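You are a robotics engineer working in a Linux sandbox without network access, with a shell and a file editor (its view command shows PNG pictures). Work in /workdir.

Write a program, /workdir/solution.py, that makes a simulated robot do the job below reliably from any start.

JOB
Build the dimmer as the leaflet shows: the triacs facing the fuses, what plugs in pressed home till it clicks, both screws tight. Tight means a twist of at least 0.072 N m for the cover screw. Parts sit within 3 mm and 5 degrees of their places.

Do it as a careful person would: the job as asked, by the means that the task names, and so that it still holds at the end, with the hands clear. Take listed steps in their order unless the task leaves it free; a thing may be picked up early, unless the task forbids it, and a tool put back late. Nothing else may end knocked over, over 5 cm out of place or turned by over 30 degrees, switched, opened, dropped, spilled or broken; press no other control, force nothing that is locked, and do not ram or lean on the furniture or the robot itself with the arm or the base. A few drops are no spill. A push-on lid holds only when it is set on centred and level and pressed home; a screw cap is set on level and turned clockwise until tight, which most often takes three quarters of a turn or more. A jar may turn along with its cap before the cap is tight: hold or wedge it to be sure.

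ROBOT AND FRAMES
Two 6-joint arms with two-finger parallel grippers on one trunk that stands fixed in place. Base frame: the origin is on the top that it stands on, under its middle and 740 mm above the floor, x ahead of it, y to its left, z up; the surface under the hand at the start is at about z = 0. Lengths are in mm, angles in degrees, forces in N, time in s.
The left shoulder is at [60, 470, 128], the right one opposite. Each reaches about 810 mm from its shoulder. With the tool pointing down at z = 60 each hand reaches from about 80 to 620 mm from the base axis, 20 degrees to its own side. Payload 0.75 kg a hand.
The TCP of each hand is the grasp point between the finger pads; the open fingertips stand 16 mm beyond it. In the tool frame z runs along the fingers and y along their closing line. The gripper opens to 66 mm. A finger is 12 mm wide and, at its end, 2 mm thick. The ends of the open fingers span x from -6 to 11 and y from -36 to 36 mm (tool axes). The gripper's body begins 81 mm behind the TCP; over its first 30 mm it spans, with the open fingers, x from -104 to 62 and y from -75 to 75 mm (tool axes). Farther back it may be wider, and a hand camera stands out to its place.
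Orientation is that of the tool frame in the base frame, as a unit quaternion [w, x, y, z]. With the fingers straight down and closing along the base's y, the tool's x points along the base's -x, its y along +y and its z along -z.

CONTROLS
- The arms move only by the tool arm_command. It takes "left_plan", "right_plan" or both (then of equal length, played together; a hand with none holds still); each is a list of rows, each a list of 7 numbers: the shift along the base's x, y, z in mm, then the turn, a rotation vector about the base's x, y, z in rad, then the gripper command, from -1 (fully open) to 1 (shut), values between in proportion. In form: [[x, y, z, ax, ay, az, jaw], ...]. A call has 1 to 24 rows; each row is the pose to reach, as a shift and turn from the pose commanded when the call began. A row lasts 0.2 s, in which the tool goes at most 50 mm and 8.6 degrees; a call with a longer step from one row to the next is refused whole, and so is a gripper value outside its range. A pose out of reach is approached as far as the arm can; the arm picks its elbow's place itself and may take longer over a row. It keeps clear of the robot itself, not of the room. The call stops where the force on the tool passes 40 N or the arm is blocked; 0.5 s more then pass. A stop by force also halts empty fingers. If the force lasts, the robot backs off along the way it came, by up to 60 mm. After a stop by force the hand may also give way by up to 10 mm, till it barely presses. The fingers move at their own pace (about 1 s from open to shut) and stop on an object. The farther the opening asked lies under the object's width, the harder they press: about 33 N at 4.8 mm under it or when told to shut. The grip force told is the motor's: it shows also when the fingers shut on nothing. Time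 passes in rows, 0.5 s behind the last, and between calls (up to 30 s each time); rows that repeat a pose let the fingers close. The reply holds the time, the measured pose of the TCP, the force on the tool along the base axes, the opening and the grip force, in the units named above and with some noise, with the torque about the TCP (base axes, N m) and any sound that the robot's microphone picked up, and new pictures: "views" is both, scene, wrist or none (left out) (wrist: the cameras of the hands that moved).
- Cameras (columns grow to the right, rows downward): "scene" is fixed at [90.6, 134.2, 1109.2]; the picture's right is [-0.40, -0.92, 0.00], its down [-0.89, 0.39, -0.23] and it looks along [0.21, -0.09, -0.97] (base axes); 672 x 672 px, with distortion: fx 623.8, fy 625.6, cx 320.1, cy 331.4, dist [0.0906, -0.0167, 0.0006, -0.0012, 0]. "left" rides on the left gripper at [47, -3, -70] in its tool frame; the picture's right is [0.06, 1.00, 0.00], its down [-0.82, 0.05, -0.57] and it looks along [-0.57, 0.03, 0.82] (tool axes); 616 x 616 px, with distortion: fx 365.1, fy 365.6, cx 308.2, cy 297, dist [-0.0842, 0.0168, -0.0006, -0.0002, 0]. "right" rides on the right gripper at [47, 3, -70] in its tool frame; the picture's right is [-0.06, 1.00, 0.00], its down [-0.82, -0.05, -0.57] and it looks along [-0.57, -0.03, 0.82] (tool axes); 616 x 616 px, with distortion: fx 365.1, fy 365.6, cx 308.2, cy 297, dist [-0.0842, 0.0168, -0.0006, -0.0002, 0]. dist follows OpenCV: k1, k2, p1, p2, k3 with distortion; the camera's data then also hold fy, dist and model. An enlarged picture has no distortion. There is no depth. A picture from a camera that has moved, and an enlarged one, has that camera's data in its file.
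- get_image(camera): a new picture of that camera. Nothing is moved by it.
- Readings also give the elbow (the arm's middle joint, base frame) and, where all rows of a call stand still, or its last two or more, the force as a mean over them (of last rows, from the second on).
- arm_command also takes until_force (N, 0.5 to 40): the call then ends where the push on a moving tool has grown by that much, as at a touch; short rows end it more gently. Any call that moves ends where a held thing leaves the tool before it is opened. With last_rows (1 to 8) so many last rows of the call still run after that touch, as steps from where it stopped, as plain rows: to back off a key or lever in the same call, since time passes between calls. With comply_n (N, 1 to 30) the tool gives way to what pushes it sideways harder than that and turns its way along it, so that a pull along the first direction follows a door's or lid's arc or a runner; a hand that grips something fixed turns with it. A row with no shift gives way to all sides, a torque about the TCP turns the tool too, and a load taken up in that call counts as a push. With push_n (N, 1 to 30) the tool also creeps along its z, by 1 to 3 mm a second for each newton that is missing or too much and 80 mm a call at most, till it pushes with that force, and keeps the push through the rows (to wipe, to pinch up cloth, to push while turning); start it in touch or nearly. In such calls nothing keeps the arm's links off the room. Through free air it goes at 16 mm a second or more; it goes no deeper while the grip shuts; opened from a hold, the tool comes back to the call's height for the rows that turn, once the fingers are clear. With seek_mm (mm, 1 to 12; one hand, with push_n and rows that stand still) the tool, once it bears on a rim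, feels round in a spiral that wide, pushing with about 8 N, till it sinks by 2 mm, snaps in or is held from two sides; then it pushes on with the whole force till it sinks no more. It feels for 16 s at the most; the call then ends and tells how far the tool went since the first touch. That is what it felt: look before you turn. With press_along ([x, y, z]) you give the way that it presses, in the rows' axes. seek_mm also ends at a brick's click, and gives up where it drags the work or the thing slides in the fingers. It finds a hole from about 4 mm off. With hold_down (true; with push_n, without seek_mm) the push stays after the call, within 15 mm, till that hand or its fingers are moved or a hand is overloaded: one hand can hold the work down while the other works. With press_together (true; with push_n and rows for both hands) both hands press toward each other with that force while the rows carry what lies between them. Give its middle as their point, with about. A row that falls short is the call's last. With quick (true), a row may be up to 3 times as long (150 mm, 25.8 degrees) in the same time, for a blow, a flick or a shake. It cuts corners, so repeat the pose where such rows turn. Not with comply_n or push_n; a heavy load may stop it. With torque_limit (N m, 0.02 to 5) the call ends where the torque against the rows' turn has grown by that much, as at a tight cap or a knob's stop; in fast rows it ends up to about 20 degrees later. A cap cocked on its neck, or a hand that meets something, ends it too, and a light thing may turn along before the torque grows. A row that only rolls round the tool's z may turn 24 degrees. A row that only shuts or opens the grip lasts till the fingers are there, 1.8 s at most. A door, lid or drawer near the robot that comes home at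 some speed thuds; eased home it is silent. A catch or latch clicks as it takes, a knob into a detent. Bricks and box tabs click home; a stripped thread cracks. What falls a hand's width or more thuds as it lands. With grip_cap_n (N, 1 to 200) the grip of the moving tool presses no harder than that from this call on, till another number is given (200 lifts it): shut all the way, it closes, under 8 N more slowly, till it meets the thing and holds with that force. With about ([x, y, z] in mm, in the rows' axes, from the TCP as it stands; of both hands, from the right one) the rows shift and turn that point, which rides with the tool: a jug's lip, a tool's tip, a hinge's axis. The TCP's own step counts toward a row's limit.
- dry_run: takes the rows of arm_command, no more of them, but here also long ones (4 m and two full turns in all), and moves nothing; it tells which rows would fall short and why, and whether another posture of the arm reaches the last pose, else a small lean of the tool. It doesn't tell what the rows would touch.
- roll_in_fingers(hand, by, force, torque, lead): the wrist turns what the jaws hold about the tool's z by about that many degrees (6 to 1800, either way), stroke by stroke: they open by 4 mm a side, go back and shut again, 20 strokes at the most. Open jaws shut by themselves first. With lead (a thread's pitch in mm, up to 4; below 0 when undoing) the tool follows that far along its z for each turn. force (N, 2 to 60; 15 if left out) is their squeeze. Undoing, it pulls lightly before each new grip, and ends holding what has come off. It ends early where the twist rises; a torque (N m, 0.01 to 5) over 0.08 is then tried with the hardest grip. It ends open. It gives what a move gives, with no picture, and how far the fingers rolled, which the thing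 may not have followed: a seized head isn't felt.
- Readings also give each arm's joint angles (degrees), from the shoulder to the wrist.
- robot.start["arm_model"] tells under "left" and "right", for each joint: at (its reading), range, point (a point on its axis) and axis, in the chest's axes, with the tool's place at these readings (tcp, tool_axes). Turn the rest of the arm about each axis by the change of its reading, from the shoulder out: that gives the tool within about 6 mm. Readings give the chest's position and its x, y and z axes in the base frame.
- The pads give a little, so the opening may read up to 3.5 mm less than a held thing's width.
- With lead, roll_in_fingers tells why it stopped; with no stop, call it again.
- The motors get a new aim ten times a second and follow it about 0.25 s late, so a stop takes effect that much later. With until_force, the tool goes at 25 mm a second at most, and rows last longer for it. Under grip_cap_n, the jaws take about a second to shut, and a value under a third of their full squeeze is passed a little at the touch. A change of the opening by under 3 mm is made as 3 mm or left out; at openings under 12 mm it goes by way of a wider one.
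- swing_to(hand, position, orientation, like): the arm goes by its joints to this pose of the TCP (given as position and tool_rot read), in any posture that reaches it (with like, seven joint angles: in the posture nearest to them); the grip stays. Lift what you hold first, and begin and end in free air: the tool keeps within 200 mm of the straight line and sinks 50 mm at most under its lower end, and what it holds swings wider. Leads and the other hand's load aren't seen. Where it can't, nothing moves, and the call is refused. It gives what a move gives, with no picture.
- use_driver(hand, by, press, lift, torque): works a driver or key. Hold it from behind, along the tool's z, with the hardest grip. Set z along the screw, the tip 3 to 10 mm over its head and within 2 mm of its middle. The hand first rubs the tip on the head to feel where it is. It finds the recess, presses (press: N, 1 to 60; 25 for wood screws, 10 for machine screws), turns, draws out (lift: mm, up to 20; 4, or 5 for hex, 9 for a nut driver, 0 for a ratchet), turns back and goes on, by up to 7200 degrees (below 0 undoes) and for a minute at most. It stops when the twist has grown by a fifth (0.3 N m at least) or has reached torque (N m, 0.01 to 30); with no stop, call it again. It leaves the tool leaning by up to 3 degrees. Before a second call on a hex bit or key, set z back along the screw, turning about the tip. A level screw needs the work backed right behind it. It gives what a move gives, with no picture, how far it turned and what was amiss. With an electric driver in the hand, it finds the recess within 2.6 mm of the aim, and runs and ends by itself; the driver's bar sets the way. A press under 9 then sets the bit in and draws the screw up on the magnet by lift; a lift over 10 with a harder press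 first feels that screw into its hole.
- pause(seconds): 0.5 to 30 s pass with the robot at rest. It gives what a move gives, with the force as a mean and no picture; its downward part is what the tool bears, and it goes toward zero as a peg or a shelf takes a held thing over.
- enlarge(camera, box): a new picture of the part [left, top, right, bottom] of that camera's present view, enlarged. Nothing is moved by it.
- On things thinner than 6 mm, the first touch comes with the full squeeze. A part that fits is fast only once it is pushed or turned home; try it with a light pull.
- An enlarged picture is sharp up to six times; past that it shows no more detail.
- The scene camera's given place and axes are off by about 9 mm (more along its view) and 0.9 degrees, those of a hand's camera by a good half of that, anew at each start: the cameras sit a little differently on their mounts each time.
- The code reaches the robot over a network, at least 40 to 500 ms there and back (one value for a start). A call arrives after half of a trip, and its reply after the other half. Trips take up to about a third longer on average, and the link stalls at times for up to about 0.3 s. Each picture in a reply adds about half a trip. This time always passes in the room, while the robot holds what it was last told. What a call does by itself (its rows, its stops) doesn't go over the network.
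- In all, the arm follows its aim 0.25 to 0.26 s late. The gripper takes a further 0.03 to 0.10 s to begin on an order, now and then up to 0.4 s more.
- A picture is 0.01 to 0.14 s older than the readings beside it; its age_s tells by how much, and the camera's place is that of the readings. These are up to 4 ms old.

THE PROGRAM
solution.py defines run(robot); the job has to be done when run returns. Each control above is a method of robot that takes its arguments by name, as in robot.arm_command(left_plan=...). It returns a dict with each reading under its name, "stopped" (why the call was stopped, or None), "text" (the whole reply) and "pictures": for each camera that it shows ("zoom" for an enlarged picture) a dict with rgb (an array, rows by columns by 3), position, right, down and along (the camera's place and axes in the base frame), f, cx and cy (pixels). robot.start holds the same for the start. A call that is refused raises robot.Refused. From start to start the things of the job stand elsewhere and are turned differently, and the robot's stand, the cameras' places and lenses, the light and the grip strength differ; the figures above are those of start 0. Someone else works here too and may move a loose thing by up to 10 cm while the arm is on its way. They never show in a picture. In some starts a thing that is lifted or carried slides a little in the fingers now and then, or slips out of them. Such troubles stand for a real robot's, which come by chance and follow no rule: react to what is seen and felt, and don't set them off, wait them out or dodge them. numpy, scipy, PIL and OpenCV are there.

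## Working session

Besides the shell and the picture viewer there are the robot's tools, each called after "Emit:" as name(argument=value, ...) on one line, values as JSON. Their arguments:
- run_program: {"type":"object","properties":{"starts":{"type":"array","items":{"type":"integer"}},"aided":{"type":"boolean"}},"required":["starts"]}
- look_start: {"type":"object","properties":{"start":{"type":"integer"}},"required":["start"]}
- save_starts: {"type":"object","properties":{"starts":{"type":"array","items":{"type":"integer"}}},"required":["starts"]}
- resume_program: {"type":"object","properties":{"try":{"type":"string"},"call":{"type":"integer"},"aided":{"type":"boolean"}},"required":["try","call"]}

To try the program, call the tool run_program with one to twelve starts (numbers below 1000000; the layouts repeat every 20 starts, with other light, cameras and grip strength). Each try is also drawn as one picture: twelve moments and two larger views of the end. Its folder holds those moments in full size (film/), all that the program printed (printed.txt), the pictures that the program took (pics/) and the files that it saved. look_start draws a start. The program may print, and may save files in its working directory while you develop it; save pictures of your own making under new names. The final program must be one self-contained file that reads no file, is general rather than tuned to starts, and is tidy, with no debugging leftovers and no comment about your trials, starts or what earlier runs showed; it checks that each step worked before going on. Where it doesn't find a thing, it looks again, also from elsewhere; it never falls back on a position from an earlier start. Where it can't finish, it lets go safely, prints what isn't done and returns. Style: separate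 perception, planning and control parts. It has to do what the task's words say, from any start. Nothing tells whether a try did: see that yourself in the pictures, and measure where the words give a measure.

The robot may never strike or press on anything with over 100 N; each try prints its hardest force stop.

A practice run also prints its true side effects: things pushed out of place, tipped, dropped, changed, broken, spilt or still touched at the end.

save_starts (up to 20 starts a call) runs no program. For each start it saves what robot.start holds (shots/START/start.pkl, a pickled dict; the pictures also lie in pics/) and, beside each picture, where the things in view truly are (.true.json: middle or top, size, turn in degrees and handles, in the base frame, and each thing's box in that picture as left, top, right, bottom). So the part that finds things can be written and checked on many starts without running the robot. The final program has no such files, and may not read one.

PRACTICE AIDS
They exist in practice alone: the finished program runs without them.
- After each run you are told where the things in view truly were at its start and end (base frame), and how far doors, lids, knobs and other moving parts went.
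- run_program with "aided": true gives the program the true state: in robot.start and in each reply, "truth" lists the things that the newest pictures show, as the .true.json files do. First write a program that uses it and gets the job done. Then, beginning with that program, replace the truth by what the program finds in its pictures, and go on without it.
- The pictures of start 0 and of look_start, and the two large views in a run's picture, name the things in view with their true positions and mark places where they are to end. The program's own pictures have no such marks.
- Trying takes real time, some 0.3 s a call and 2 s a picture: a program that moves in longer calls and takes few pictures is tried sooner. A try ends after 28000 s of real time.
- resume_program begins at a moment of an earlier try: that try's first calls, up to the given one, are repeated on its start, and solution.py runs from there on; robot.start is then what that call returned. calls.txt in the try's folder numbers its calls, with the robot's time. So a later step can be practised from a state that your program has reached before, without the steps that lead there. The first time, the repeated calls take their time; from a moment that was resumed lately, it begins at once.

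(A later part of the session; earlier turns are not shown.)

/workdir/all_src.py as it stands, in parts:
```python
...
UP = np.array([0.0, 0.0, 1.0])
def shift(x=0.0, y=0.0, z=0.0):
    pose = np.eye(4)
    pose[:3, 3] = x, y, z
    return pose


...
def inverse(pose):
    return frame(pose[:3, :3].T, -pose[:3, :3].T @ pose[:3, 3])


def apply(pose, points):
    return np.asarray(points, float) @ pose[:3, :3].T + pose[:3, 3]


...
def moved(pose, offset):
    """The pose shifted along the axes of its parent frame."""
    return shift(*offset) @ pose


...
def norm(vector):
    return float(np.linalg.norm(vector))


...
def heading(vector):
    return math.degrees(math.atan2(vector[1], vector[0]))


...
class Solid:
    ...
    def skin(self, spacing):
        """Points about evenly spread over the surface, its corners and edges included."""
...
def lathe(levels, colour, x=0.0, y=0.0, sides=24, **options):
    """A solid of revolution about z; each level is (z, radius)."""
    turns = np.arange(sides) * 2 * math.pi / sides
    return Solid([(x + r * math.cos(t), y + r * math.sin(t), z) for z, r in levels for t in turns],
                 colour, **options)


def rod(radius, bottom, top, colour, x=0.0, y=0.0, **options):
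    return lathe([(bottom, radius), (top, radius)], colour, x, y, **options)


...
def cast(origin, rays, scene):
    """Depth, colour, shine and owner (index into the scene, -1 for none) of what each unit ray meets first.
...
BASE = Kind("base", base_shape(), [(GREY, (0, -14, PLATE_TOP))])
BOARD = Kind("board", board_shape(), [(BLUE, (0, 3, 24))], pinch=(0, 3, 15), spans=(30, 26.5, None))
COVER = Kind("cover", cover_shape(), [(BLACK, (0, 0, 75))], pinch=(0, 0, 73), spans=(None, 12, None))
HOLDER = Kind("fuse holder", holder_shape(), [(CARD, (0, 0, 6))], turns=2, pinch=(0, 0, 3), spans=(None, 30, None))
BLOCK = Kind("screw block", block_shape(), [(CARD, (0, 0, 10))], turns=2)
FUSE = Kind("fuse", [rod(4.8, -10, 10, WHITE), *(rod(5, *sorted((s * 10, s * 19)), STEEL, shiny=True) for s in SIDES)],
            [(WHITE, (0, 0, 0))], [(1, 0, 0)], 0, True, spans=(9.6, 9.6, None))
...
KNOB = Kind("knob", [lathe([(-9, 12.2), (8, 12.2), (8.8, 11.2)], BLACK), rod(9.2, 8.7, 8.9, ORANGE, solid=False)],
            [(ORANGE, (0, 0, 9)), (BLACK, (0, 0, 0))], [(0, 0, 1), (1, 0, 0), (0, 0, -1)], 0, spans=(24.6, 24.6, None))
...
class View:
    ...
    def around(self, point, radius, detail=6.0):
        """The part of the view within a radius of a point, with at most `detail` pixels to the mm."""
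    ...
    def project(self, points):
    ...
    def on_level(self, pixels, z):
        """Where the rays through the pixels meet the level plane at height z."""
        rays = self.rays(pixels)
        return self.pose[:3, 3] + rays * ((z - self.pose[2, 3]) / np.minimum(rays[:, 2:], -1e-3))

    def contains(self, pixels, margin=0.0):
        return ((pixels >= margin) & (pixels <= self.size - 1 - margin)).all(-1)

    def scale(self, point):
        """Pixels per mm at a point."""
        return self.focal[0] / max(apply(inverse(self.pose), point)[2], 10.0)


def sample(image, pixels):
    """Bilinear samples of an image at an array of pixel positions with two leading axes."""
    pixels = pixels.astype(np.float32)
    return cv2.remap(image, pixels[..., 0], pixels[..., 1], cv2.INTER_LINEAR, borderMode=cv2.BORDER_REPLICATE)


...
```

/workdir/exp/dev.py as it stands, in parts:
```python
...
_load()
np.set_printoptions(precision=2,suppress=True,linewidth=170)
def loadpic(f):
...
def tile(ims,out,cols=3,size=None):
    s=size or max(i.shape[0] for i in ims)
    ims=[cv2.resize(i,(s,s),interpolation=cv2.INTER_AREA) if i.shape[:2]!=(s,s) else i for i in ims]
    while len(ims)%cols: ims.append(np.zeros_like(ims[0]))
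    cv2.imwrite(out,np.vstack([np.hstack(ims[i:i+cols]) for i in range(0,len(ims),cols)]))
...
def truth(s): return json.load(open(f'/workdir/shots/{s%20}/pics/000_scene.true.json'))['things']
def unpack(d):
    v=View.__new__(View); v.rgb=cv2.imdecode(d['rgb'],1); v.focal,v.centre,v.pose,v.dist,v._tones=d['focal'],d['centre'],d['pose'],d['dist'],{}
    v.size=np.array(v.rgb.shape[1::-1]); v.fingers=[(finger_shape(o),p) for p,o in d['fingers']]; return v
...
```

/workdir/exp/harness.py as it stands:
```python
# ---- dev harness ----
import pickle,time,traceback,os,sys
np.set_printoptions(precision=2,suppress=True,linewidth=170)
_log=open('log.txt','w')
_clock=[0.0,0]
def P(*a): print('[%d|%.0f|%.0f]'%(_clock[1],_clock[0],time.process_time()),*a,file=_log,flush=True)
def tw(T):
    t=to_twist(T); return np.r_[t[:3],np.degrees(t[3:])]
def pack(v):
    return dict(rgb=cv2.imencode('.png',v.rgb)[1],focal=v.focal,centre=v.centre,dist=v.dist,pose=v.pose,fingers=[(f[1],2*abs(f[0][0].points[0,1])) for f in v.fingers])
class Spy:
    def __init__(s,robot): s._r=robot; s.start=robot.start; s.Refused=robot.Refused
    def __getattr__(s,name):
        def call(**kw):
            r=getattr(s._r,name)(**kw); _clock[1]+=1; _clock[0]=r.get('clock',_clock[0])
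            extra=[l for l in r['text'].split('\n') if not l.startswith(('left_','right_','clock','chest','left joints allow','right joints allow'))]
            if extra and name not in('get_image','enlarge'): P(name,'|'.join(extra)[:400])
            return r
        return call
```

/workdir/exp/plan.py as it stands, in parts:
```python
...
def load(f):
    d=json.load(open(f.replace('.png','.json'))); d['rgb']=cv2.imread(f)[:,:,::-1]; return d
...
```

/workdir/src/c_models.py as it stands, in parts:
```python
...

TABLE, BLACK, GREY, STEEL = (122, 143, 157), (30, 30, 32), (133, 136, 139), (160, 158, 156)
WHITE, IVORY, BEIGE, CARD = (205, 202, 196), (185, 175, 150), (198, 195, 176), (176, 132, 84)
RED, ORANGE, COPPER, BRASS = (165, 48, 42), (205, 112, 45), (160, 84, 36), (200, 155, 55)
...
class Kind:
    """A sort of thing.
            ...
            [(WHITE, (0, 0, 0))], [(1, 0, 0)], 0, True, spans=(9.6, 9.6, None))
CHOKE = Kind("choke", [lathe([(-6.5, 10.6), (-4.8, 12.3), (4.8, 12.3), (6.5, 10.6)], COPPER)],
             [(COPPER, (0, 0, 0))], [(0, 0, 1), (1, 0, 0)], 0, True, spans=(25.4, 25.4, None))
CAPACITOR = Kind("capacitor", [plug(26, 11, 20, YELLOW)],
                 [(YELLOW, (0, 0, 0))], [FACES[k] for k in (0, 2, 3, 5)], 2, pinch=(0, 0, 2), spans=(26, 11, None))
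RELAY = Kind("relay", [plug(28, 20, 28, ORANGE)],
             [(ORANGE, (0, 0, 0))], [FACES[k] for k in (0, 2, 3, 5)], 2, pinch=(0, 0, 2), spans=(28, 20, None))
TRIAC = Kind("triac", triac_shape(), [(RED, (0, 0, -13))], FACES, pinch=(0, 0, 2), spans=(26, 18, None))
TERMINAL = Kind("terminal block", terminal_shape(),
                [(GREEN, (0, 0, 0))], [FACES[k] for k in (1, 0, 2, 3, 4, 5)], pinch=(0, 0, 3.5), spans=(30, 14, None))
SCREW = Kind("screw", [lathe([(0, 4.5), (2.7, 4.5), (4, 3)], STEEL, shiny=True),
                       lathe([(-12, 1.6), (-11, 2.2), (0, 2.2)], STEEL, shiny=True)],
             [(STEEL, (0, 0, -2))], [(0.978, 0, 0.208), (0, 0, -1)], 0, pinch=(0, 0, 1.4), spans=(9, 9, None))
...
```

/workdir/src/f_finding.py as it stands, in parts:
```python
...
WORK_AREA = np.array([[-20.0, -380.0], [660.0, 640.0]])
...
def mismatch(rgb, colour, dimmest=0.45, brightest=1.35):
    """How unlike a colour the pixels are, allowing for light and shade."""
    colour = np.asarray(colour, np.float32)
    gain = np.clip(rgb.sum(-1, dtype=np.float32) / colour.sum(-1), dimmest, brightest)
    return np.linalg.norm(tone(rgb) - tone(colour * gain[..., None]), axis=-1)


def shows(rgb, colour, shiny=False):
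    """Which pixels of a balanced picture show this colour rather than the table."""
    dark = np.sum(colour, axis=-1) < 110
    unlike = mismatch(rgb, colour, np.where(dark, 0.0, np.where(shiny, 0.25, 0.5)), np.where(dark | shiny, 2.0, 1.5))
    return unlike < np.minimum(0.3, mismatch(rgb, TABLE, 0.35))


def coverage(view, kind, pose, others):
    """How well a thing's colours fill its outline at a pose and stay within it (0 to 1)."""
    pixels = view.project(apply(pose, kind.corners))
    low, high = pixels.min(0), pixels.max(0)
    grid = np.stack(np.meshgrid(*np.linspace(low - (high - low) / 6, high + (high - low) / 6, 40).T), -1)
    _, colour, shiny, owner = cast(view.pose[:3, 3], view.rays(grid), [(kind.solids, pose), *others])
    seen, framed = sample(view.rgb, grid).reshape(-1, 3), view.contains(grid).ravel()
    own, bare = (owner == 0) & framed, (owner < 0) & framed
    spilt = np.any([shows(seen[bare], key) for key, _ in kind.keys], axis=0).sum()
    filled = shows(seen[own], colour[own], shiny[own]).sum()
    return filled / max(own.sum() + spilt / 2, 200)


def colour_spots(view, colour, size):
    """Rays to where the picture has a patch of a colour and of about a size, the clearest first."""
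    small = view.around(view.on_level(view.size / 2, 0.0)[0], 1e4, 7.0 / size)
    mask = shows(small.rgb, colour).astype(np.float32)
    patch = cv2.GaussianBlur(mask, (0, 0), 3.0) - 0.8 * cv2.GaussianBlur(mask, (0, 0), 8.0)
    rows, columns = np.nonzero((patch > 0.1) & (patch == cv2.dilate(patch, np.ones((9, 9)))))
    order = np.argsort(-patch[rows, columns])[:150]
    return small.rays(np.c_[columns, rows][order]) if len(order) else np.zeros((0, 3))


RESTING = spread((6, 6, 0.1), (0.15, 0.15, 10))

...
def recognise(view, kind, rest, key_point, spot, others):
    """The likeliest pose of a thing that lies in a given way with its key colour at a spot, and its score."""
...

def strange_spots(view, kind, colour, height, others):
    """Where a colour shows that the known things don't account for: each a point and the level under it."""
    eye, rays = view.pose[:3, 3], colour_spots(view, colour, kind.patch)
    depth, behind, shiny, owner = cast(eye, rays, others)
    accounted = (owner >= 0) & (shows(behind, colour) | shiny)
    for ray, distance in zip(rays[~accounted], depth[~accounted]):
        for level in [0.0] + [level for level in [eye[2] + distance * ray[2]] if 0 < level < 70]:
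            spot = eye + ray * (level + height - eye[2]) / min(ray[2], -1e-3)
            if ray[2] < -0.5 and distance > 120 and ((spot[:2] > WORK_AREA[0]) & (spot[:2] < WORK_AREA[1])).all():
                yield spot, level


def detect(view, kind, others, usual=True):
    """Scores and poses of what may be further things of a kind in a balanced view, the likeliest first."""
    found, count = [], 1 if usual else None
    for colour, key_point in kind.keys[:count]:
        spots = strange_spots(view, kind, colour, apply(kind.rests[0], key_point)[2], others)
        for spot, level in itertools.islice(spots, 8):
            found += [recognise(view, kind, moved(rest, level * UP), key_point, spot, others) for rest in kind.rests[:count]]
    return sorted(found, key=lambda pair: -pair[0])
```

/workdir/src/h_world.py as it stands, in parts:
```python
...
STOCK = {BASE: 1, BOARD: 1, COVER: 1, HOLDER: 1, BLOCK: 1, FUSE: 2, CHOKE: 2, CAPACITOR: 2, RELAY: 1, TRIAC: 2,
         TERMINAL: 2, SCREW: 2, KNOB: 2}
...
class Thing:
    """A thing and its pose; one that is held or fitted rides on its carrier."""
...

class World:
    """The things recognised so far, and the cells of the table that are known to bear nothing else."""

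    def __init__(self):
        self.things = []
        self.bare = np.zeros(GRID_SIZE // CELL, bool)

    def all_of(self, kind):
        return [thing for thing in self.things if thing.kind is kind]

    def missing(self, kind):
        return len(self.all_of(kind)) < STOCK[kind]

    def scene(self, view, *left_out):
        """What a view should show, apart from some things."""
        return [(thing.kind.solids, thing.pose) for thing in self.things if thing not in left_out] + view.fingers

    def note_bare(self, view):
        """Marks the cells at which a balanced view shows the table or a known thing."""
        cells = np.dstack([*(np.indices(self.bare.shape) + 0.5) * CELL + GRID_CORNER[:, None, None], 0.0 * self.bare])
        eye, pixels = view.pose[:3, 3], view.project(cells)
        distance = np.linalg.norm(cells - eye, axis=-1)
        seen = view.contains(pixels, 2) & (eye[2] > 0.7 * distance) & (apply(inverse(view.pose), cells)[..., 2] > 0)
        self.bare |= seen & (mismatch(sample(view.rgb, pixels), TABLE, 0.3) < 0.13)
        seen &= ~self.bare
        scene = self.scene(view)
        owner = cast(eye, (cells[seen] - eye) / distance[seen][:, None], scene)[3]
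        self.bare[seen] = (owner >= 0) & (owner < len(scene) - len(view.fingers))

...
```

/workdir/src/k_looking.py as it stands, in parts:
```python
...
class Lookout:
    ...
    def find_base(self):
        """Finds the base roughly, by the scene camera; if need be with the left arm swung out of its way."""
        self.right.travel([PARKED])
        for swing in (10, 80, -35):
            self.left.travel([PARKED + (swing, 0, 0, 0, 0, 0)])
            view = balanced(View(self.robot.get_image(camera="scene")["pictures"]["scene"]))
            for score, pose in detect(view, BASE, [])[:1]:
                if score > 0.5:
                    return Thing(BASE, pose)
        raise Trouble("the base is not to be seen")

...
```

```bash
cd /workdir && for f in runs/019_start*/log.txt; do tail -2 $f | cut -c1-200; done; python3 - <<'E'
s=open('/workdir/src/h_world.py').read()
s=s.replace('''    def note_bare(''','''    def discover(self, views, usual=True):
        """Looks in balanced views for the things that are missing: the large ones, then those that may lie on them."""
        for kinds in ((BOARD, COVER, HOLDER, BLOCK), STOCK):
            found = [(score, kind, pose) for view in views for kind in kinds if self.missing(kind)
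                     for score, pose in detect(view, kind, self.scene(view), usual)[:3] if score > 0.3]
            rated = [(self.evidence(views, kind, pose), kind, pose) for _, kind, pose in found]
            for score, kind, pose in sorted(rated, key=lambda entry: -entry[0]):
                if DEBUG: print(kind.name, round(score, 2), pose[:3, 3], round(heading(pose[:, 0])), self.missing(kind), self.vacant(kind, pose))
                if score > 0.4 and self.missing(kind) and self.vacant(kind, pose):
                    self.things.append(Thing(kind, pose))

    def evidence(self, views, kind, pose, *left_out):
        """How well the views that should show a thing at a pose do show it (0 to 1)."""
        scores, weights = [], []
        for view in views:
            others = self.scene(view, *left_out)
            weight = exposure(view, kind, pose, others)
            if weight > 0.3:
                scores.append(coverage(view, kind, pose, others))
                weights.append(weight ** 2 * view.scale(pose[:3, 3]))
        return np.dot(scores, weights) / (sum(weights) + 0.1)

    def vacant(self, kind, pose):
        """Whether a thing at a pose would be clear of the middles of things of its size."""
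        return all(norm(pose[:3, 3] - thing.pose[:3, 3]) > 0.45 * (kind.radius + thing.kind.radius)
                   for thing in self.things if 0.4 < thing.kind.radius / kind.radius < 2.5
                   and {thing.kind, kind} != {FUSE, HOLDER})

    def note_bare(''')
open('/workdir/src/h_world.py','w').write(s)
s=open('/workdir/src/f_finding.py').read()
s=s.replace('''def colour_spots(''','''def exposure(view, kind, pose, others):
    """The share of a thing that is within the picture and not hidden."""
    eye, points = view.pose[:3, 3], apply(pose, kind.skin[::len(kind.skin) // 40 + 1])
    framed = view.contains(view.project(points), 3) & (apply(inverse(view.pose), points)[:, 2] > 0)
    if not framed.any():
        return 0.0
    distance = np.linalg.norm(points[framed] - eye, axis=1)
    return (cast(eye, (points[framed] - eye) / distance[:, None], others)[0] > distance - 3).sum() / len(points)


def colour_spots(''')
open('/workdir/src/f_finding.py','w').write(s)
E
sed -i 's/^np.set_printoptions/DEBUG=False\nnp.set_printoptions/' exp/dev.py exp/harness.py
cat > exp/t_stock.py <<'E'
import dev
from dev import *
import time
dev.DEBUG=len(sys.argv)==2
for f in sys.argv[1:]:
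    n=int(f.split('start')[1]); d=pickle.load(open(f+'/survey.pkl','rb')); views=[unpack(v) for v in d['views']]
    W=World(); W.things.append(Thing(BASE,d['base'])); t=time.time()
    W.discover(views); t1=time.time()-t
    for v in views: W.note_bare(v)
    print(f,'t',round(t1),round(time.time()-t-t1),'missing',[k.name for k in STOCK if W.missing(k)])
    out=[]
    for th in W.things:
        c=[u for u in truth(n) if th.kind.name in u['name']]
        e=min([norm(np.array(u['centre'][:2])-th.pose[:2,3]) for u in c],default=-1)
        out.append('%s %.2f %.0f'%(th.kind.name[:5],W.evidence(views,th.kind,th.pose,th),e))
    print('  ',' | '.join(out))
    pickle.dump(([(t.kind.name,t.pose) for t in W.things],W.bare,d['offsets']),open(f'/tmp/world{n}.pkl','wb'))
E
./py exp/t_stock.py runs/019_start0
```

```text
[30|67|6] base [360.61 210.62  -0.    -0.01  -0.   -90.35] [ 0.04  0.12 -0.15 -1.85  2.09 -1.49] 7
[66|116|9] 12
[33|69|6] base [368.71 212.07   0.    -0.     0.   -90.47] [ 0.34  0.17 -0.43 -2.03  0.38  2.25] 7
[69|112|9] 12
[33|66|6] base [373.19 221.73  -0.    -0.     0.01 -89.27] [-0.02  0.56 -0.43  2.68  0.24  0.93] 7
[69|104|10] 12
[29|65|6] base [375.98 223.75  -0.     0.     0.01 -89.03] [-0.01  0.45 -0.32  3.75 -0.1   2.56] 7
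[65|107|9] 12
[35|73|7] base [327.14 171.31  -0.     0.01   0.01 -89.72] [-0.02  0.51 -0.37  3.01 -0.18  0.94] 7
[71|111|10] 12
[30|63|6] base [380.21 224.63   0.    -0.01   0.01 -88.6 ] [-0.16  0.33  0.01  4.59 -1.47 -0.78] 7
[66|104|9] 12
cover 0.88 [453.34 460.92  -0.01] -88 True True
screw block 0.88 [487.48 209.87  -0.  ] 89 True True
screw block 0.88 [487.48 209.88  -0.  ] 89 False False
cover 0.88 [454.14 459.11   0.  ] -88 False False
cover 0.88 [455.11 461.13  -0.  ] -88 False False
screw block 0.86 [486.87 209.55  -0.  ] 90 False False
fuse holder 0.81 [488.59 209.41  -0.  ] 86 True False
fuse holder 0.8 [486.81 206.55  -0.  ] 90 True False
fuse holder 0.8 [490.22 209.47  -0.  ] 90 True False
screw block 0.7 [487.73 220.59   0.  ] 89 False False
fuse holder 0.69 [323.93 453.01  -0.  ] 6 True True
fuse holder 0.68 [323.61 453.     0.01] 6 False False
board 0.67 [433.83 -18.32  -0.  ] 85 True True
fuse holder 0.65 [325.36 453.13   0.  ] 7 False False
screw block 0.64 [321.87 452.45   0.01] 7 False False
screw block 0.63 [320.97 452.43   0.  ] 6 False False
screw block 0.62 [487.46 192.31   0.  ] 89 False False
screw block 0.62 [488.14 226.45   0.01] 90 False False
fuse holder 0.59 [487.08 227.89  -0.  ] 89 False False
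fuse holder 0.59 [490.07 191.26   0.  ] 90 False False
screw block 0.59 [486.86 227.79  -0.  ] 90 False False
screw block 0.59 [320.69 450.18  -0.  ] 6 False False
screw block 0.57 [487.83 189.08   0.01] 89 False False
fuse holder 0.51 [337.52 454.76  -0.  ] 7 False False
screw block 0.51 [342.36 454.67   0.  ] 7 False False
screw block 0.49 [335.73 454.52  -0.  ] 10 False False
fuse holder 0.48 [343.54 454.59  -0.  ] 8 False False
screw block 0.29 [556.89 224.62   0.  ] 32 False True
fuse holder 0.28 [556.5  224.56   0.  ] 38 False True
fuse holder 0.24 [557.84 271.99  -0.  ] 137 False True
screw block 0.22 [557.07 271.45   0.  ] 135 False True
screw 0.91 [304.48 439.74  10.24] 84 True True
fuse 0.87 [302.67 450.75  10.8 ] 100 True False
screw 0.86 [345.41 469.29  10.24] -58 True True
screw 0.85 [302.01 464.57  10.24] -71 False True
terminal block 0.85 [115.58  58.86   7.  ] 60 True True
terminal block 0.84 [115.05  57.98   7.  ] 60 True False
terminal block 0.84 [115.06  57.97   7.  ] 60 True False
screw 0.84 [300.93 464.4   10.24] -97 False True
terminal block 0.84 [116.04  58.59   7.  ] 57 True False
screw 0.81 [304.32 442.13  10.24] -74 False False
capacitor 0.8 [193.07 116.86   5.5 ] 137 True True
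terminal block 0.8 [139.4  226.02   7.  ] -98 True True
capacitor 0.8 [193.14 117.02   5.5 ] -43 True False
capacitor 0.8 [192.69 117.89   5.5 ] 137 True False
triac 0.79 [210.11 503.28   8.99] -44 True True
triac 0.79 [209.69 502.58   9.  ] -44 True False
triac 0.79 [321.6  378.94   9.  ] -123 True True
triac 0.79 [321.23 379.01   9.  ] -123 False False
triac 0.78 [321.01 378.83   9.  ] -123 False False
capacitor 0.78 [194.21 116.69   5.5 ] -44 True False
capacitor 0.78 [192.78 118.51   5.5 ] 138 True False
capacitor 0.78 [192.74 118.54   5.5 ] 137 True False
relay 0.78 [124.31 325.46  10.  ] -149 True True
relay 0.78 [124.31 325.46  10.  ] -149 False False
triac 0.78 [320.77 378.75   9.  ] -123 False False
relay 0.78 [123.84 325.89  10.  ] 31 False False
relay 0.77 [124.01 325.76   9.99] -59 False False
capacitor 0.77 [190.97 117.68   5.5 ] -43 True False
capacitor 0.77 [191.   117.67   5.5 ] -43 True False
fuse 0.75 [301.66 446.4   10.8 ] 83 True False
capacitor 0.75 [485.61 322.3    5.49] -44 True True
capacitor 0.75 [485.2  321.26   5.5 ] 136 False False
capacitor 0.75 [485.21 321.27   5.5 ] 136 False False
screw 0.74 [346.75 463.67   4.44] 88 False False
knob 0.74 [270.58 -36.8    9.  ] -10 True True
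knob 0.74 [270.38 -36.47   9.  ] 10 True False
capacitor 0.73 [486.59 322.8    5.5 ] 135 False False
knob 0.73 [287.98  53.85   8.99] 0 True True
capacitor 0.73 [486.6  322.79   5.5 ] 135 False False
knob 0.73 [271.49 -37.02   8.99] 0 False False
fuse 0.73 [586.08  95.72   5.  ] 107 True True
capacitor 0.73 [487.11 321.28   5.5 ] 135 False False
capacitor 0.73 [487.11 321.28   5.5 ] 135 False False
fuse 0.73 [586.29  95.4    5.  ] 82 True False
knob 0.73 [288.28  54.78   9.  ] -10 False False
knob 0.72 [287.06  54.54   8.99] -10 False False
fuse 0.72 [306.1  454.02   5.  ] -75 True True
fuse 0.72 [586.04  98.63   5.  ] -77 False False
knob 0.72 [287.59  55.32   9.  ] -10 False False
fuse 0.72 [586.23  87.45   5.  ] -140 False False
capacitor 0.72 [484.56 323.47   5.5 ] -45 False False
knob 0.72 [287.07  54.24   8.99] 10 False False
knob 0.72 [288.76  54.27   9.  ] 10 False False
fuse 0.72 [586.11 104.91   5.  ] 114 False False
knob 0.7 [270.59 -35.34   9.  ] 10 False False
fuse 0.7 [345.44 463.79  10.8 ] -100 False False
knob 0.69 [272.32 -36.43   8.99] 0 False False
fuse 0.68 [348.45 463.69   5.  ] 87 False False
knob 0.68 [287.72  56.03   9.  ] 10 False False
fuse 0.67 [588.04  90.22   5.  ] 119 False False
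fuse 0.67 [303.44 441.9   10.8 ] 80 False False
screw 0.65 [ 258.22 -193.94    4.44] -171 False True
screw 0.65 [304.19 442.05   4.44] -75 False False
fuse 0.64 [588.01  73.74   5.01] 94 False True
choke 0.63 [120.52 319.12   6.5 ] 10 True False
fuse 0.62 [-5.13 36.95  5.  ] -82 False True
fuse 0.62 [592.04 243.7    5.  ] -60 False True
terminal block 0.61 [142.   233.51   7.  ] -98 False False
knob 0.6 [270.75 -33.96   9.  ] 10 False False
fuse 0.6 [586.77 124.85   5.  ] 84 False True
fuse 0.6 [342.26 464.29  12.88] 81 False False
terminal block 0.59 [141.62 235.68   7.  ] -98 False False
terminal block 0.59 [138.89 218.33   7.  ] -98 False False
terminal block 0.59 [111.68  50.51   7.  ] 60 False False
screw 0.59 [ 568.84 -294.89    4.44] -39 False True
capacitor 0.59 [120.3 322.5   5.5] 122 False False
fuse 0.58 [574.35 597.37   5.  ] 25 False True
screw 0.58 [585.78   3.02   4.44] -6 False True
terminal block 0.58 [139.27 218.03   7.  ] -97 False False
fuse 0.58 [348.41 445.69   5.  ] -72 False True
fuse 0.58 [304.99 463.11   5.  ] 96 False False
screw 0.57 [584.24  11.22   4.44] -84 False True
choke 0.57 [130.44 321.12   6.5 ] -10 True False
screw 0.57 [376.62 -51.21   6.04] 21 False True
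screw 0.57 [590.8  414.41   4.44] -5 False True
terminal block 0.56 [139.84 217.81   7.  ] -98 False False
screw 0.56 [536.22 114.26   4.44] 70 False True
screw 0.56 [ 28.34 -28.61   4.44] -121 False True
capacitor 0.56 [118.8  324.99   5.5 ] 121 False False
choke 0.55 [213.61 261.64   6.5 ] 10 True True
terminal block 0.55 [135.99 222.23   7.  ] -8 False False
screw 0.55 [471.7  271.87   4.44] -25 False True
choke 0.55 [201.42 326.87   6.5 ] 10 True True
choke 0.55 [213.01 260.79   6.5 ] -10 False False
fuse 0.54 [297.24 454.35   5.  ] -128 False False
screw 0.54 [5.97 5.8  4.44] -85 False True
choke 0.54 [213.98 260.96   6.5 ] 10 False False
screw 0.54 [588.26 233.85   4.44] -51 False True
choke 0.54 [202.29 326.82   6.5 ] 0 False False
capacitor 0.53 [124.82 315.8    5.5 ] -148 False False
screw 0.53 [472.72 271.41   4.44] -37 False True
fuse 0.53 [-13.62 -14.86   5.  ] 71 False True
screw 0.53 [-8.6  21.73  4.44] 175 False True
screw 0.53 [472.99 272.29   4.44] -35 False True
choke 0.52 [214.59 262.     6.5 ] -10 False False
fuse 0.52 [644.45 353.49   5.  ] 98 False True
screw 0.51 [-7.57 42.05  4.44] 117 False True
screw 0.5 [471.37 270.68   4.44] -32 False True
terminal block 0.5 [121.96  60.15   7.  ] 147 False False
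screw 0.48 [-5.6  -2.3   4.44] 100 False True
fuse 0.48 [-4.21 -5.16  5.  ] 74 False True
fuse 0.47 [659.9 -16.5   5. ] 160 False True
fuse 0.46 [9.73 3.31 5.  ] 116 False True
fuse 0.46 [586.34 209.43   5.  ] -74 False True
choke 0.45 [198.77 327.08   6.5 ] 0 False False
fuse 0.44 [602.59  -1.67   5.  ] -19 False True
choke 0.44 [270.29 -36.73   6.5 ] 0 False False
screw 0.44 [388.35 338.58   4.44] 76 False True
choke 0.44 [268.63 -39.18   6.5 ] 0 False False
choke 0.44 [269.21 -37.35   6.5 ] 10 False False
choke 0.44 [272.63 -39.02   6.5 ] -10 False False
choke 0.43 [288.09  54.4    6.5 ] 0 False False
fuse 0.43 [626.93  -8.22   5.  ] -14 False True
choke 0.43 [289.71  53.77   6.5 ] 10 False False
fuse 0.42 [-9.86 24.3   5.  ] -19 False True
choke 0.41 [286.87  57.13   6.49] 0 False False
screw 0.41 [542.27 191.03   4.44] -74 False True
choke 0.4 [285.31  53.05   6.5 ] 0 False False
choke 0.4 [284.86  56.32   6.5 ] 0 False False
screw 0.4 [544.15 277.6    4.44] 64 False True
choke 0.4 [288.19  57.91   6.5 ] -10 False False
choke 0.4 [272.08 -34.31   6.5 ] 10 False False
screw 0.39 [539.45 191.64   4.44] -87 False True
screw 0.39 [345.82 476.     4.44] -131 False False
choke 0.37 [290.75  50.86   6.5 ] -10 False False
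screw 0.37 [539.72 136.9    4.44] 49 False True
screw 0.37 [300.16 470.42   4.44] -128 False True
screw 0.35 [32.25 17.56  4.44] -130 False True
fuse 0.34 [586.53 364.84   5.  ] 15 False True
choke 0.32 [193.82 118.43   6.5 ] 0 False False
choke 0.31 [193.81 114.78   6.5 ] 10 False False
choke 0.29 [190.29 117.71   6.5 ] -10 False False
screw 0.27 [491.42 184.55  14.43] -32 False True
fuse 0.26 [495.04 189.15  14.99] -112 False True
capacitor 0.23 [545.58 215.85   5.5 ] -88 False True
capacitor 0.22 [537.43 291.31   5.5 ] 5 False True
screw 0.2 [107.43 328.93   4.44] -55 False True
capacitor 0.15 [558.82 280.38   5.5 ] -31 False True
runs/019_start0 t 48 0 missing []
   base 0.76 -1 | cover 0.88 10 | screw 0.88 -1 | fuse  0.78 -1 | board 0.67 12 | screw 0.91 132 | screw 0.86 133 | termi 0.85 11 | capac 0.80 10 | termi 0.80 11 | triac 0.79 7 | triac 0.79 8 | relay 0.78 -1 | capac 0.75 11 | knob 0.74 12 | knob 0.73 12 | fuse 0.73 431 | fuse 0.66 4 | choke 0.55 9 | choke 0.55 9
```

```bash
cd /workdir && cat > /tmp/a.py <<'E'
from dev import *
ims=[]
for n in (0,1,9,12,14,17):
    d=pickle.load(open(f'runs/019_start{n}/survey.pkl','rb')); views=[unpack(v) for v in d['views']]
    for u in truth(n):
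        if 'screw' in u['name']:
            p=np.array(u['centre']); k=0
            for v in views:
                if v.contains(v.project(p),30) and k<2 and exposure(v,KNOB,shift(*p),v.fingers)>.9:
                    x,y=v.project(p).astype(int); ims.append(cv2.resize(v.rgb[y-30:y+30,x-30:x+30,::-1],(180,180),interpolation=cv2.INTER_CUBIC)); k+=1
tile(ims,'/tmp/o.png',8,180)
E
./py /tmp/a.py
```

```text
(no output)
```

View /tmp/o.png

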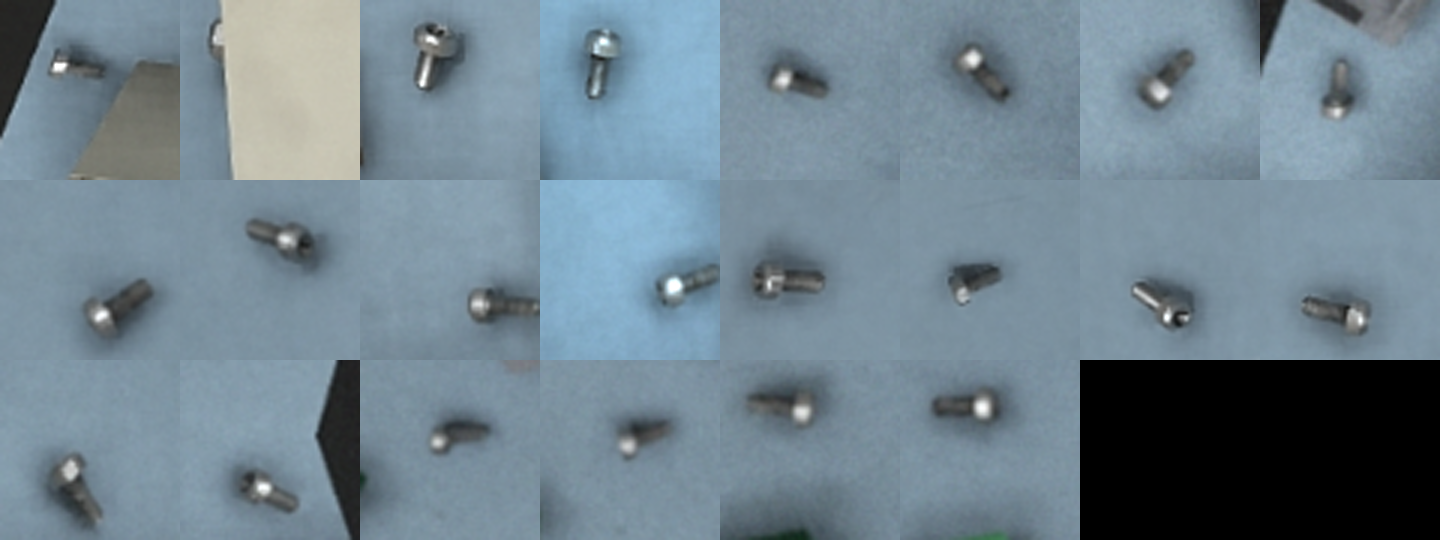

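```bash
cd /workdir && python3 - <<'E'
s=open('/workdir/src/f_finding.py').read()
a=s.index('def coverage'); b=s.index('def exposure')
s=s[:a]+'''def coverage(view, kind, pose, others):
    """How well a thing's colours fill its outline at a pose, with bare table around it (0 to 1)."""
    pixels = view.project(apply(pose, kind.corners))
    low, high = pixels.min(0), pixels.max(0)
    rim = min(norm(high - low) / 7, 8 * view.scale(pose[:3, 3]))
    grid = np.stack(np.meshgrid(*np.linspace(low - rim, high + rim, 36).T), -1)
    _, colour, shiny, owner = cast(view.pose[:3, 3], view.rays(grid), [(kind.solids, pose), *others])
    seen, framed = sample(view.rgb, grid).reshape(-1, 3), view.contains(grid).ravel()
    own, bare = (owner == 0) & framed, (owner < 0) & framed
    spilt = (mismatch(seen[bare], TABLE, 0.3) > 0.13).sum()
    return shows(seen[own], colour[own], shiny[own]).sum() / max(own.sum() + 0.6 * spilt, 120)


'''+s[b:]
a=s.index('def colour_spots'); b=s.index('RESTING =')
s=s[:a]+'''def colour_spots(view, colour, size):
    """Rays to where the picture has a patch of a colour and of about a size, and how clear each patch is."""
    small = view.around(view.on_level(view.size / 2, 0.0)[0], 1e4, 7.0 / size)
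    mask = shows(small.rgb, colour, colour == STEEL).astype(np.float32)
    patch = cv2.GaussianBlur(mask, (0, 0), 3.0) - 0.9 * cv2.GaussianBlur(mask, (0, 0), 8.0)
    rows, columns = np.nonzero((patch > 0.1) & (patch == cv2.dilate(patch, np.ones((9, 9)))))
    rays = small.rays(np.c_[columns, rows]) if len(rows) else np.zeros((0, 3))
    return rays, patch[rows, columns]


'''+s[b:]
a=s.index('def strange_spots')
s=s[:a]+'''def strange_spots(view, kind, colour, height, others):
    """Where a colour shows that the known things don't account for: clearness, point, and the level under it."""
    eye, (rays, clearness) = view.pose[:3, 3], colour_spots(view, colour, kind.patch)
    depth, behind, shiny, owner = cast(eye, rays, others)
    strange = ~((owner >= 0) & (shows(behind, colour) | shiny)) & (rays[:, 2] < -0.5)
    for ray, distance, clear in zip(rays[strange], depth[strange], clearness[strange]):
        ground = eye[2] + distance * ray[2]
        for level in (0.0,) if ground <= 0 else (0.0, ground) if ground < 70 else ():
            spot = eye + ray * (level + height - eye[2]) / ray[2]
            if ((spot[:2] > WORK_AREA[0]) & (spot[:2] < WORK_AREA[1])).all():
                yield clear * -ray[2], spot, level


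def suspects(sights, kind, colour, key_point):
    """Spots at which several views agree on a strange colour, the clearest first, each with its best view.

    Each sight is a balanced view with the things known to be in it.
    """
    height, groups = apply(kind.rests[0], key_point)[2], []
    spots = [(*spot, sight) for sight in sights for spot in strange_spots(sight[0], kind, colour, height, sight[1])]
    for clear, spot, level, sight in sorted(spots, key=lambda entry: -entry[0]):
        near = [group for group in groups if norm(group[1] - spot) < kind.patch + 2 and abs(group[2] - level) < 2]
        if near:
            near[0][0].setdefault(id(sight), clear)
        else:
            groups.append(({id(sight): clear}, spot, level, sight))
    return [group[1:] for group in sorted(groups, key=lambda group: -sum(sorted(group[0].values())[-3:]))]


def evidence(sights, kind, pose):
    """How well the views that should show a thing at a pose do show it (0 to 1)."""
    scores, weights = [], []
    for view, others in sights:
        share = exposure(view, kind, pose, others)
        if share > 0.3:
            scores.append(coverage(view, kind, pose, others))
            weights.append(share ** 2 * view.scale(pose[:3, 3]))
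    return np.dot(scores, weights) / (sum(weights) + 0.05)


def detect(sights, kind, usual=True):
    """Scores and poses of what may be further things of a kind, the likeliest spots first."""
    count = 1 if usual else None
    for colour, key_point in kind.keys[:count]:
        for spot, level, (view, others) in suspects(sights, kind, colour, key_point)[:12]:
            score, pose = max((recognise(view, kind, moved(rest, level * UP), key_point, spot, others)
                               for rest in kind.rests[:count]), key=lambda pair: pair[0])
            if score > 0.2:
                yield (score + 2 * evidence(sights, kind, pose)) / 3, pose


'''
open('/workdir/src/f_finding.py','w').write(s)
s=open('/workdir/src/h_world.py').read()
a=s.index('    def discover'); b=s.index('    def note_bare')
s=s[:a]+'''    def sights(self, views, *left_out):
        return [(view, self.scene(view, *left_out)) for view in views]

    def discover(self, views, usual=True):
        """Looks in balanced views for what is missing: large things first, as small ones may lie on them."""
        for kinds in ((BOARD, COVER, HOLDER, BLOCK), (FUSE, CHOKE, CAPACITOR, RELAY, TRIAC, TERMINAL, KNOB), (SCREW,)):
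            found = []
            for kind in filter(self.missing, kinds):
                sure = []
                for score, pose in detect(self.sights(views), kind, usual):
                    found.append((score, Thing(kind, pose)))
                    if score > 0.7 and not any(map(found[-1][1].overlaps, sure)):
                        sure.append(found[-1][1])
                    if len(sure) >= self.missing(kind):
                        break
            for score, thing in sorted(found, key=lambda pair: -pair[0]):
                if DEBUG: print(thing.kind.name, round(score, 2), thing.pose[:3, 3], self.missing(thing.kind), any(map(thing.overlaps, self.things)))
                if score > 0.42 and self.missing(thing.kind) and not any(map(thing.overlaps, self.things)):
                    self.things.append(thing)

'''+s[b:]
s=s.replace('return len(self.all_of(kind)) < STOCK[kind]','return STOCK[kind] - len(self.all_of(kind))')
s=s.replace('''

class World:''','''
    def overlaps(self, other):
        """Whether a good part of this thing lies inside another."""
        points = apply(inverse(other.pose) @ self.pose, 0.85 * self.kind.skin[::len(self.kind.skin) // 60 + 1])
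        inside = [(points @ solid.planes[:, :3].T + solid.planes[:, 3] < 0).all(1) for solid in other.kind.solids]
        return np.any(inside, axis=0).mean() > 0.15 or norm(self.pose[:3, 3] - other.pose[:3, 3]) < 6


class World:''')
open('/workdir/src/h_world.py','w').write(s)
s=open('/workdir/src/k_looking.py').read()
s=s.replace('''            for score, pose in detect(view, BASE, [])[:1]:
                if score > 0.5:''','''            for score, pose in detect([(view, [])], BASE):
                if score > 0.5:''')
open('/workdir/src/k_looking.py','w').write(s)
s=open('/workdir/src/c_models.py').read()
s=s.replace('(160, 158, 156)','(120, 118, 117)')
s=s.replace('''CHOKE = Kind("choke", [lathe([(-6.5, 10.6), (-4.8, 12.3), (4.8, 12.3), (6.5, 10.6)], COPPER)],''','''CHOKE = Kind("choke", [lathe([(-6.5, 10.6), (-4.8, 12.3), (4.8, 12.3), (6.5, 10.6)], COPPER),
                       rod(6, -6.52, 6.52, COPPER, fit=False, solid=False, shiny=True)],''')
open('/workdir/src/c_models.py','w').write(s)
E
sed -i "s/W.evidence(views,th.kind,th.pose,th)/evidence(W.sights(views,th),th.kind,th.pose)/" exp/t_stock.py; ./py exp/t_stock.py runs/019_start0
```

```text
cover 0.81 [455.11 461.13  -0.  ] 1 False
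board 0.73 [433.79 -18.39  -0.  ] 1 False
fuse holder 0.57 [325.36 453.13   0.  ] 1 False
screw block 0.55 [320.97 452.43   0.  ] 1 True
screw block 0.52 [486.73 191.96   0.  ] 1 False
screw block 0.47 [486.86 227.79  -0.  ] 0 True
terminal block 0.83 [115.58  58.85   7.  ] 2 False
terminal block 0.8 [116.04  58.59   7.  ] 1 True
triac 0.79 [209.69 502.58   9.  ] 2 False
relay 0.76 [124.31 325.46  10.  ] 1 False
capacitor 0.76 [193.07 116.86   5.5 ] 2 False
triac 0.76 [321.01 378.83   9.  ] 1 False
knob 0.74 [270.58 -36.8    9.  ] 2 False
knob 0.72 [288.28  54.78   9.  ] 1 False
capacitor 0.7 [190.97 117.68   5.5 ] 1 True
capacitor 0.69 [487.11 321.28   5.5 ] 1 False
fuse 0.64 [346.46 463.63   5.  ] 2 True
fuse 0.62 [303.44 441.89  10.8 ] 2 False
fuse 0.61 [301.71 458.8    5.  ] 1 True
fuse 0.6 [346.3  446.67  10.8 ] 1 False
fuse 0.6 [348.38 445.66   5.  ] 0 True
choke 0.59 [213.61 261.65   6.52] 2 False
choke 0.55 [202.18 327.08   6.52] 1 False
fuse 0.55 [303.62 440.77   5.  ] 0 True
terminal block 0.5 [139.28 218.03   7.  ] 1 False
choke 0.5 [213.99 260.96   6.52] 0 True
terminal block 0.5 [141.61 235.68   7.  ] 0 True
choke 0.47 [270.3  -36.72   6.52] 0 True
choke 0.46 [125.37 329.43   6.52] 0 True
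choke 0.45 [121.63 319.76   6.52] 0 True
choke 0.43 [288.1   54.39   6.52] 0 True
choke 0.43 [116.91 326.13   6.52] 0 True
fuse 0.42 [297.92 444.84   5.  ] 0 True
capacitor 0.41 [120.3  322.51   5.5 ] 0 True
fuse 0.41 [586.02  98.66   5.  ] 0 False
capacitor 0.41 [118.8  324.99   5.5 ] 0 True
fuse 0.39 [586.23  87.55   5.  ] 0 False
terminal block 0.35 [ 265.88 -307.46    7.  ] 0 False
fuse 0.33 [587.14   4.38   5.  ] 0 False
choke 0.27 [193.85 114.82   6.52] 0 True
capacitor 0.26 [538.41 208.72   5.5 ] 0 False
relay 0.24 [192.96 114.99  10.  ] 0 True
capacitor 0.2 [537.43 291.31   5.5 ] 0 False
terminal block 0.17 [ 397.32 -352.6     7.  ] 0 False
capacitor 0.15 [558.82 280.38   5.5 ] 0 False
screw 0.67 [ 283.67 -157.42    4.44] 2 False
screw 0.58 [472.76 271.44   4.44] 1 False
screw 0.57 [ 261.43 -158.29    4.44] 0 False
screw 0.55 [536.22 114.29   4.44] 0 False
screw 0.53 [388.25 338.54   4.44] 0 False
screw 0.45 [534.79 100.28   4.44] 0 False
screw 0.35 [475.84 240.41   4.44] 0 False
screw 0.28 [500.09 240.19   4.44] 0 False
runs/019_start0 t 62 0 missing []
   base 0.77 -1 | cover 0.87 8 | board 0.69 12 | fuse  0.80 -1 | screw 0.58 -1 | termi 0.84 11 | triac 0.79 8 | relay 0.73 -1 | capac 0.76 10 | triac 0.78 9 | knob 0.74 12 | knob 0.75 11 | capac 0.69 10 | fuse 0.65 14 | fuse 0.67 15 | choke 0.56 9 | choke 0.56 8 | termi 0.57 16 | screw 0.67 477 | screw 0.53 12
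```

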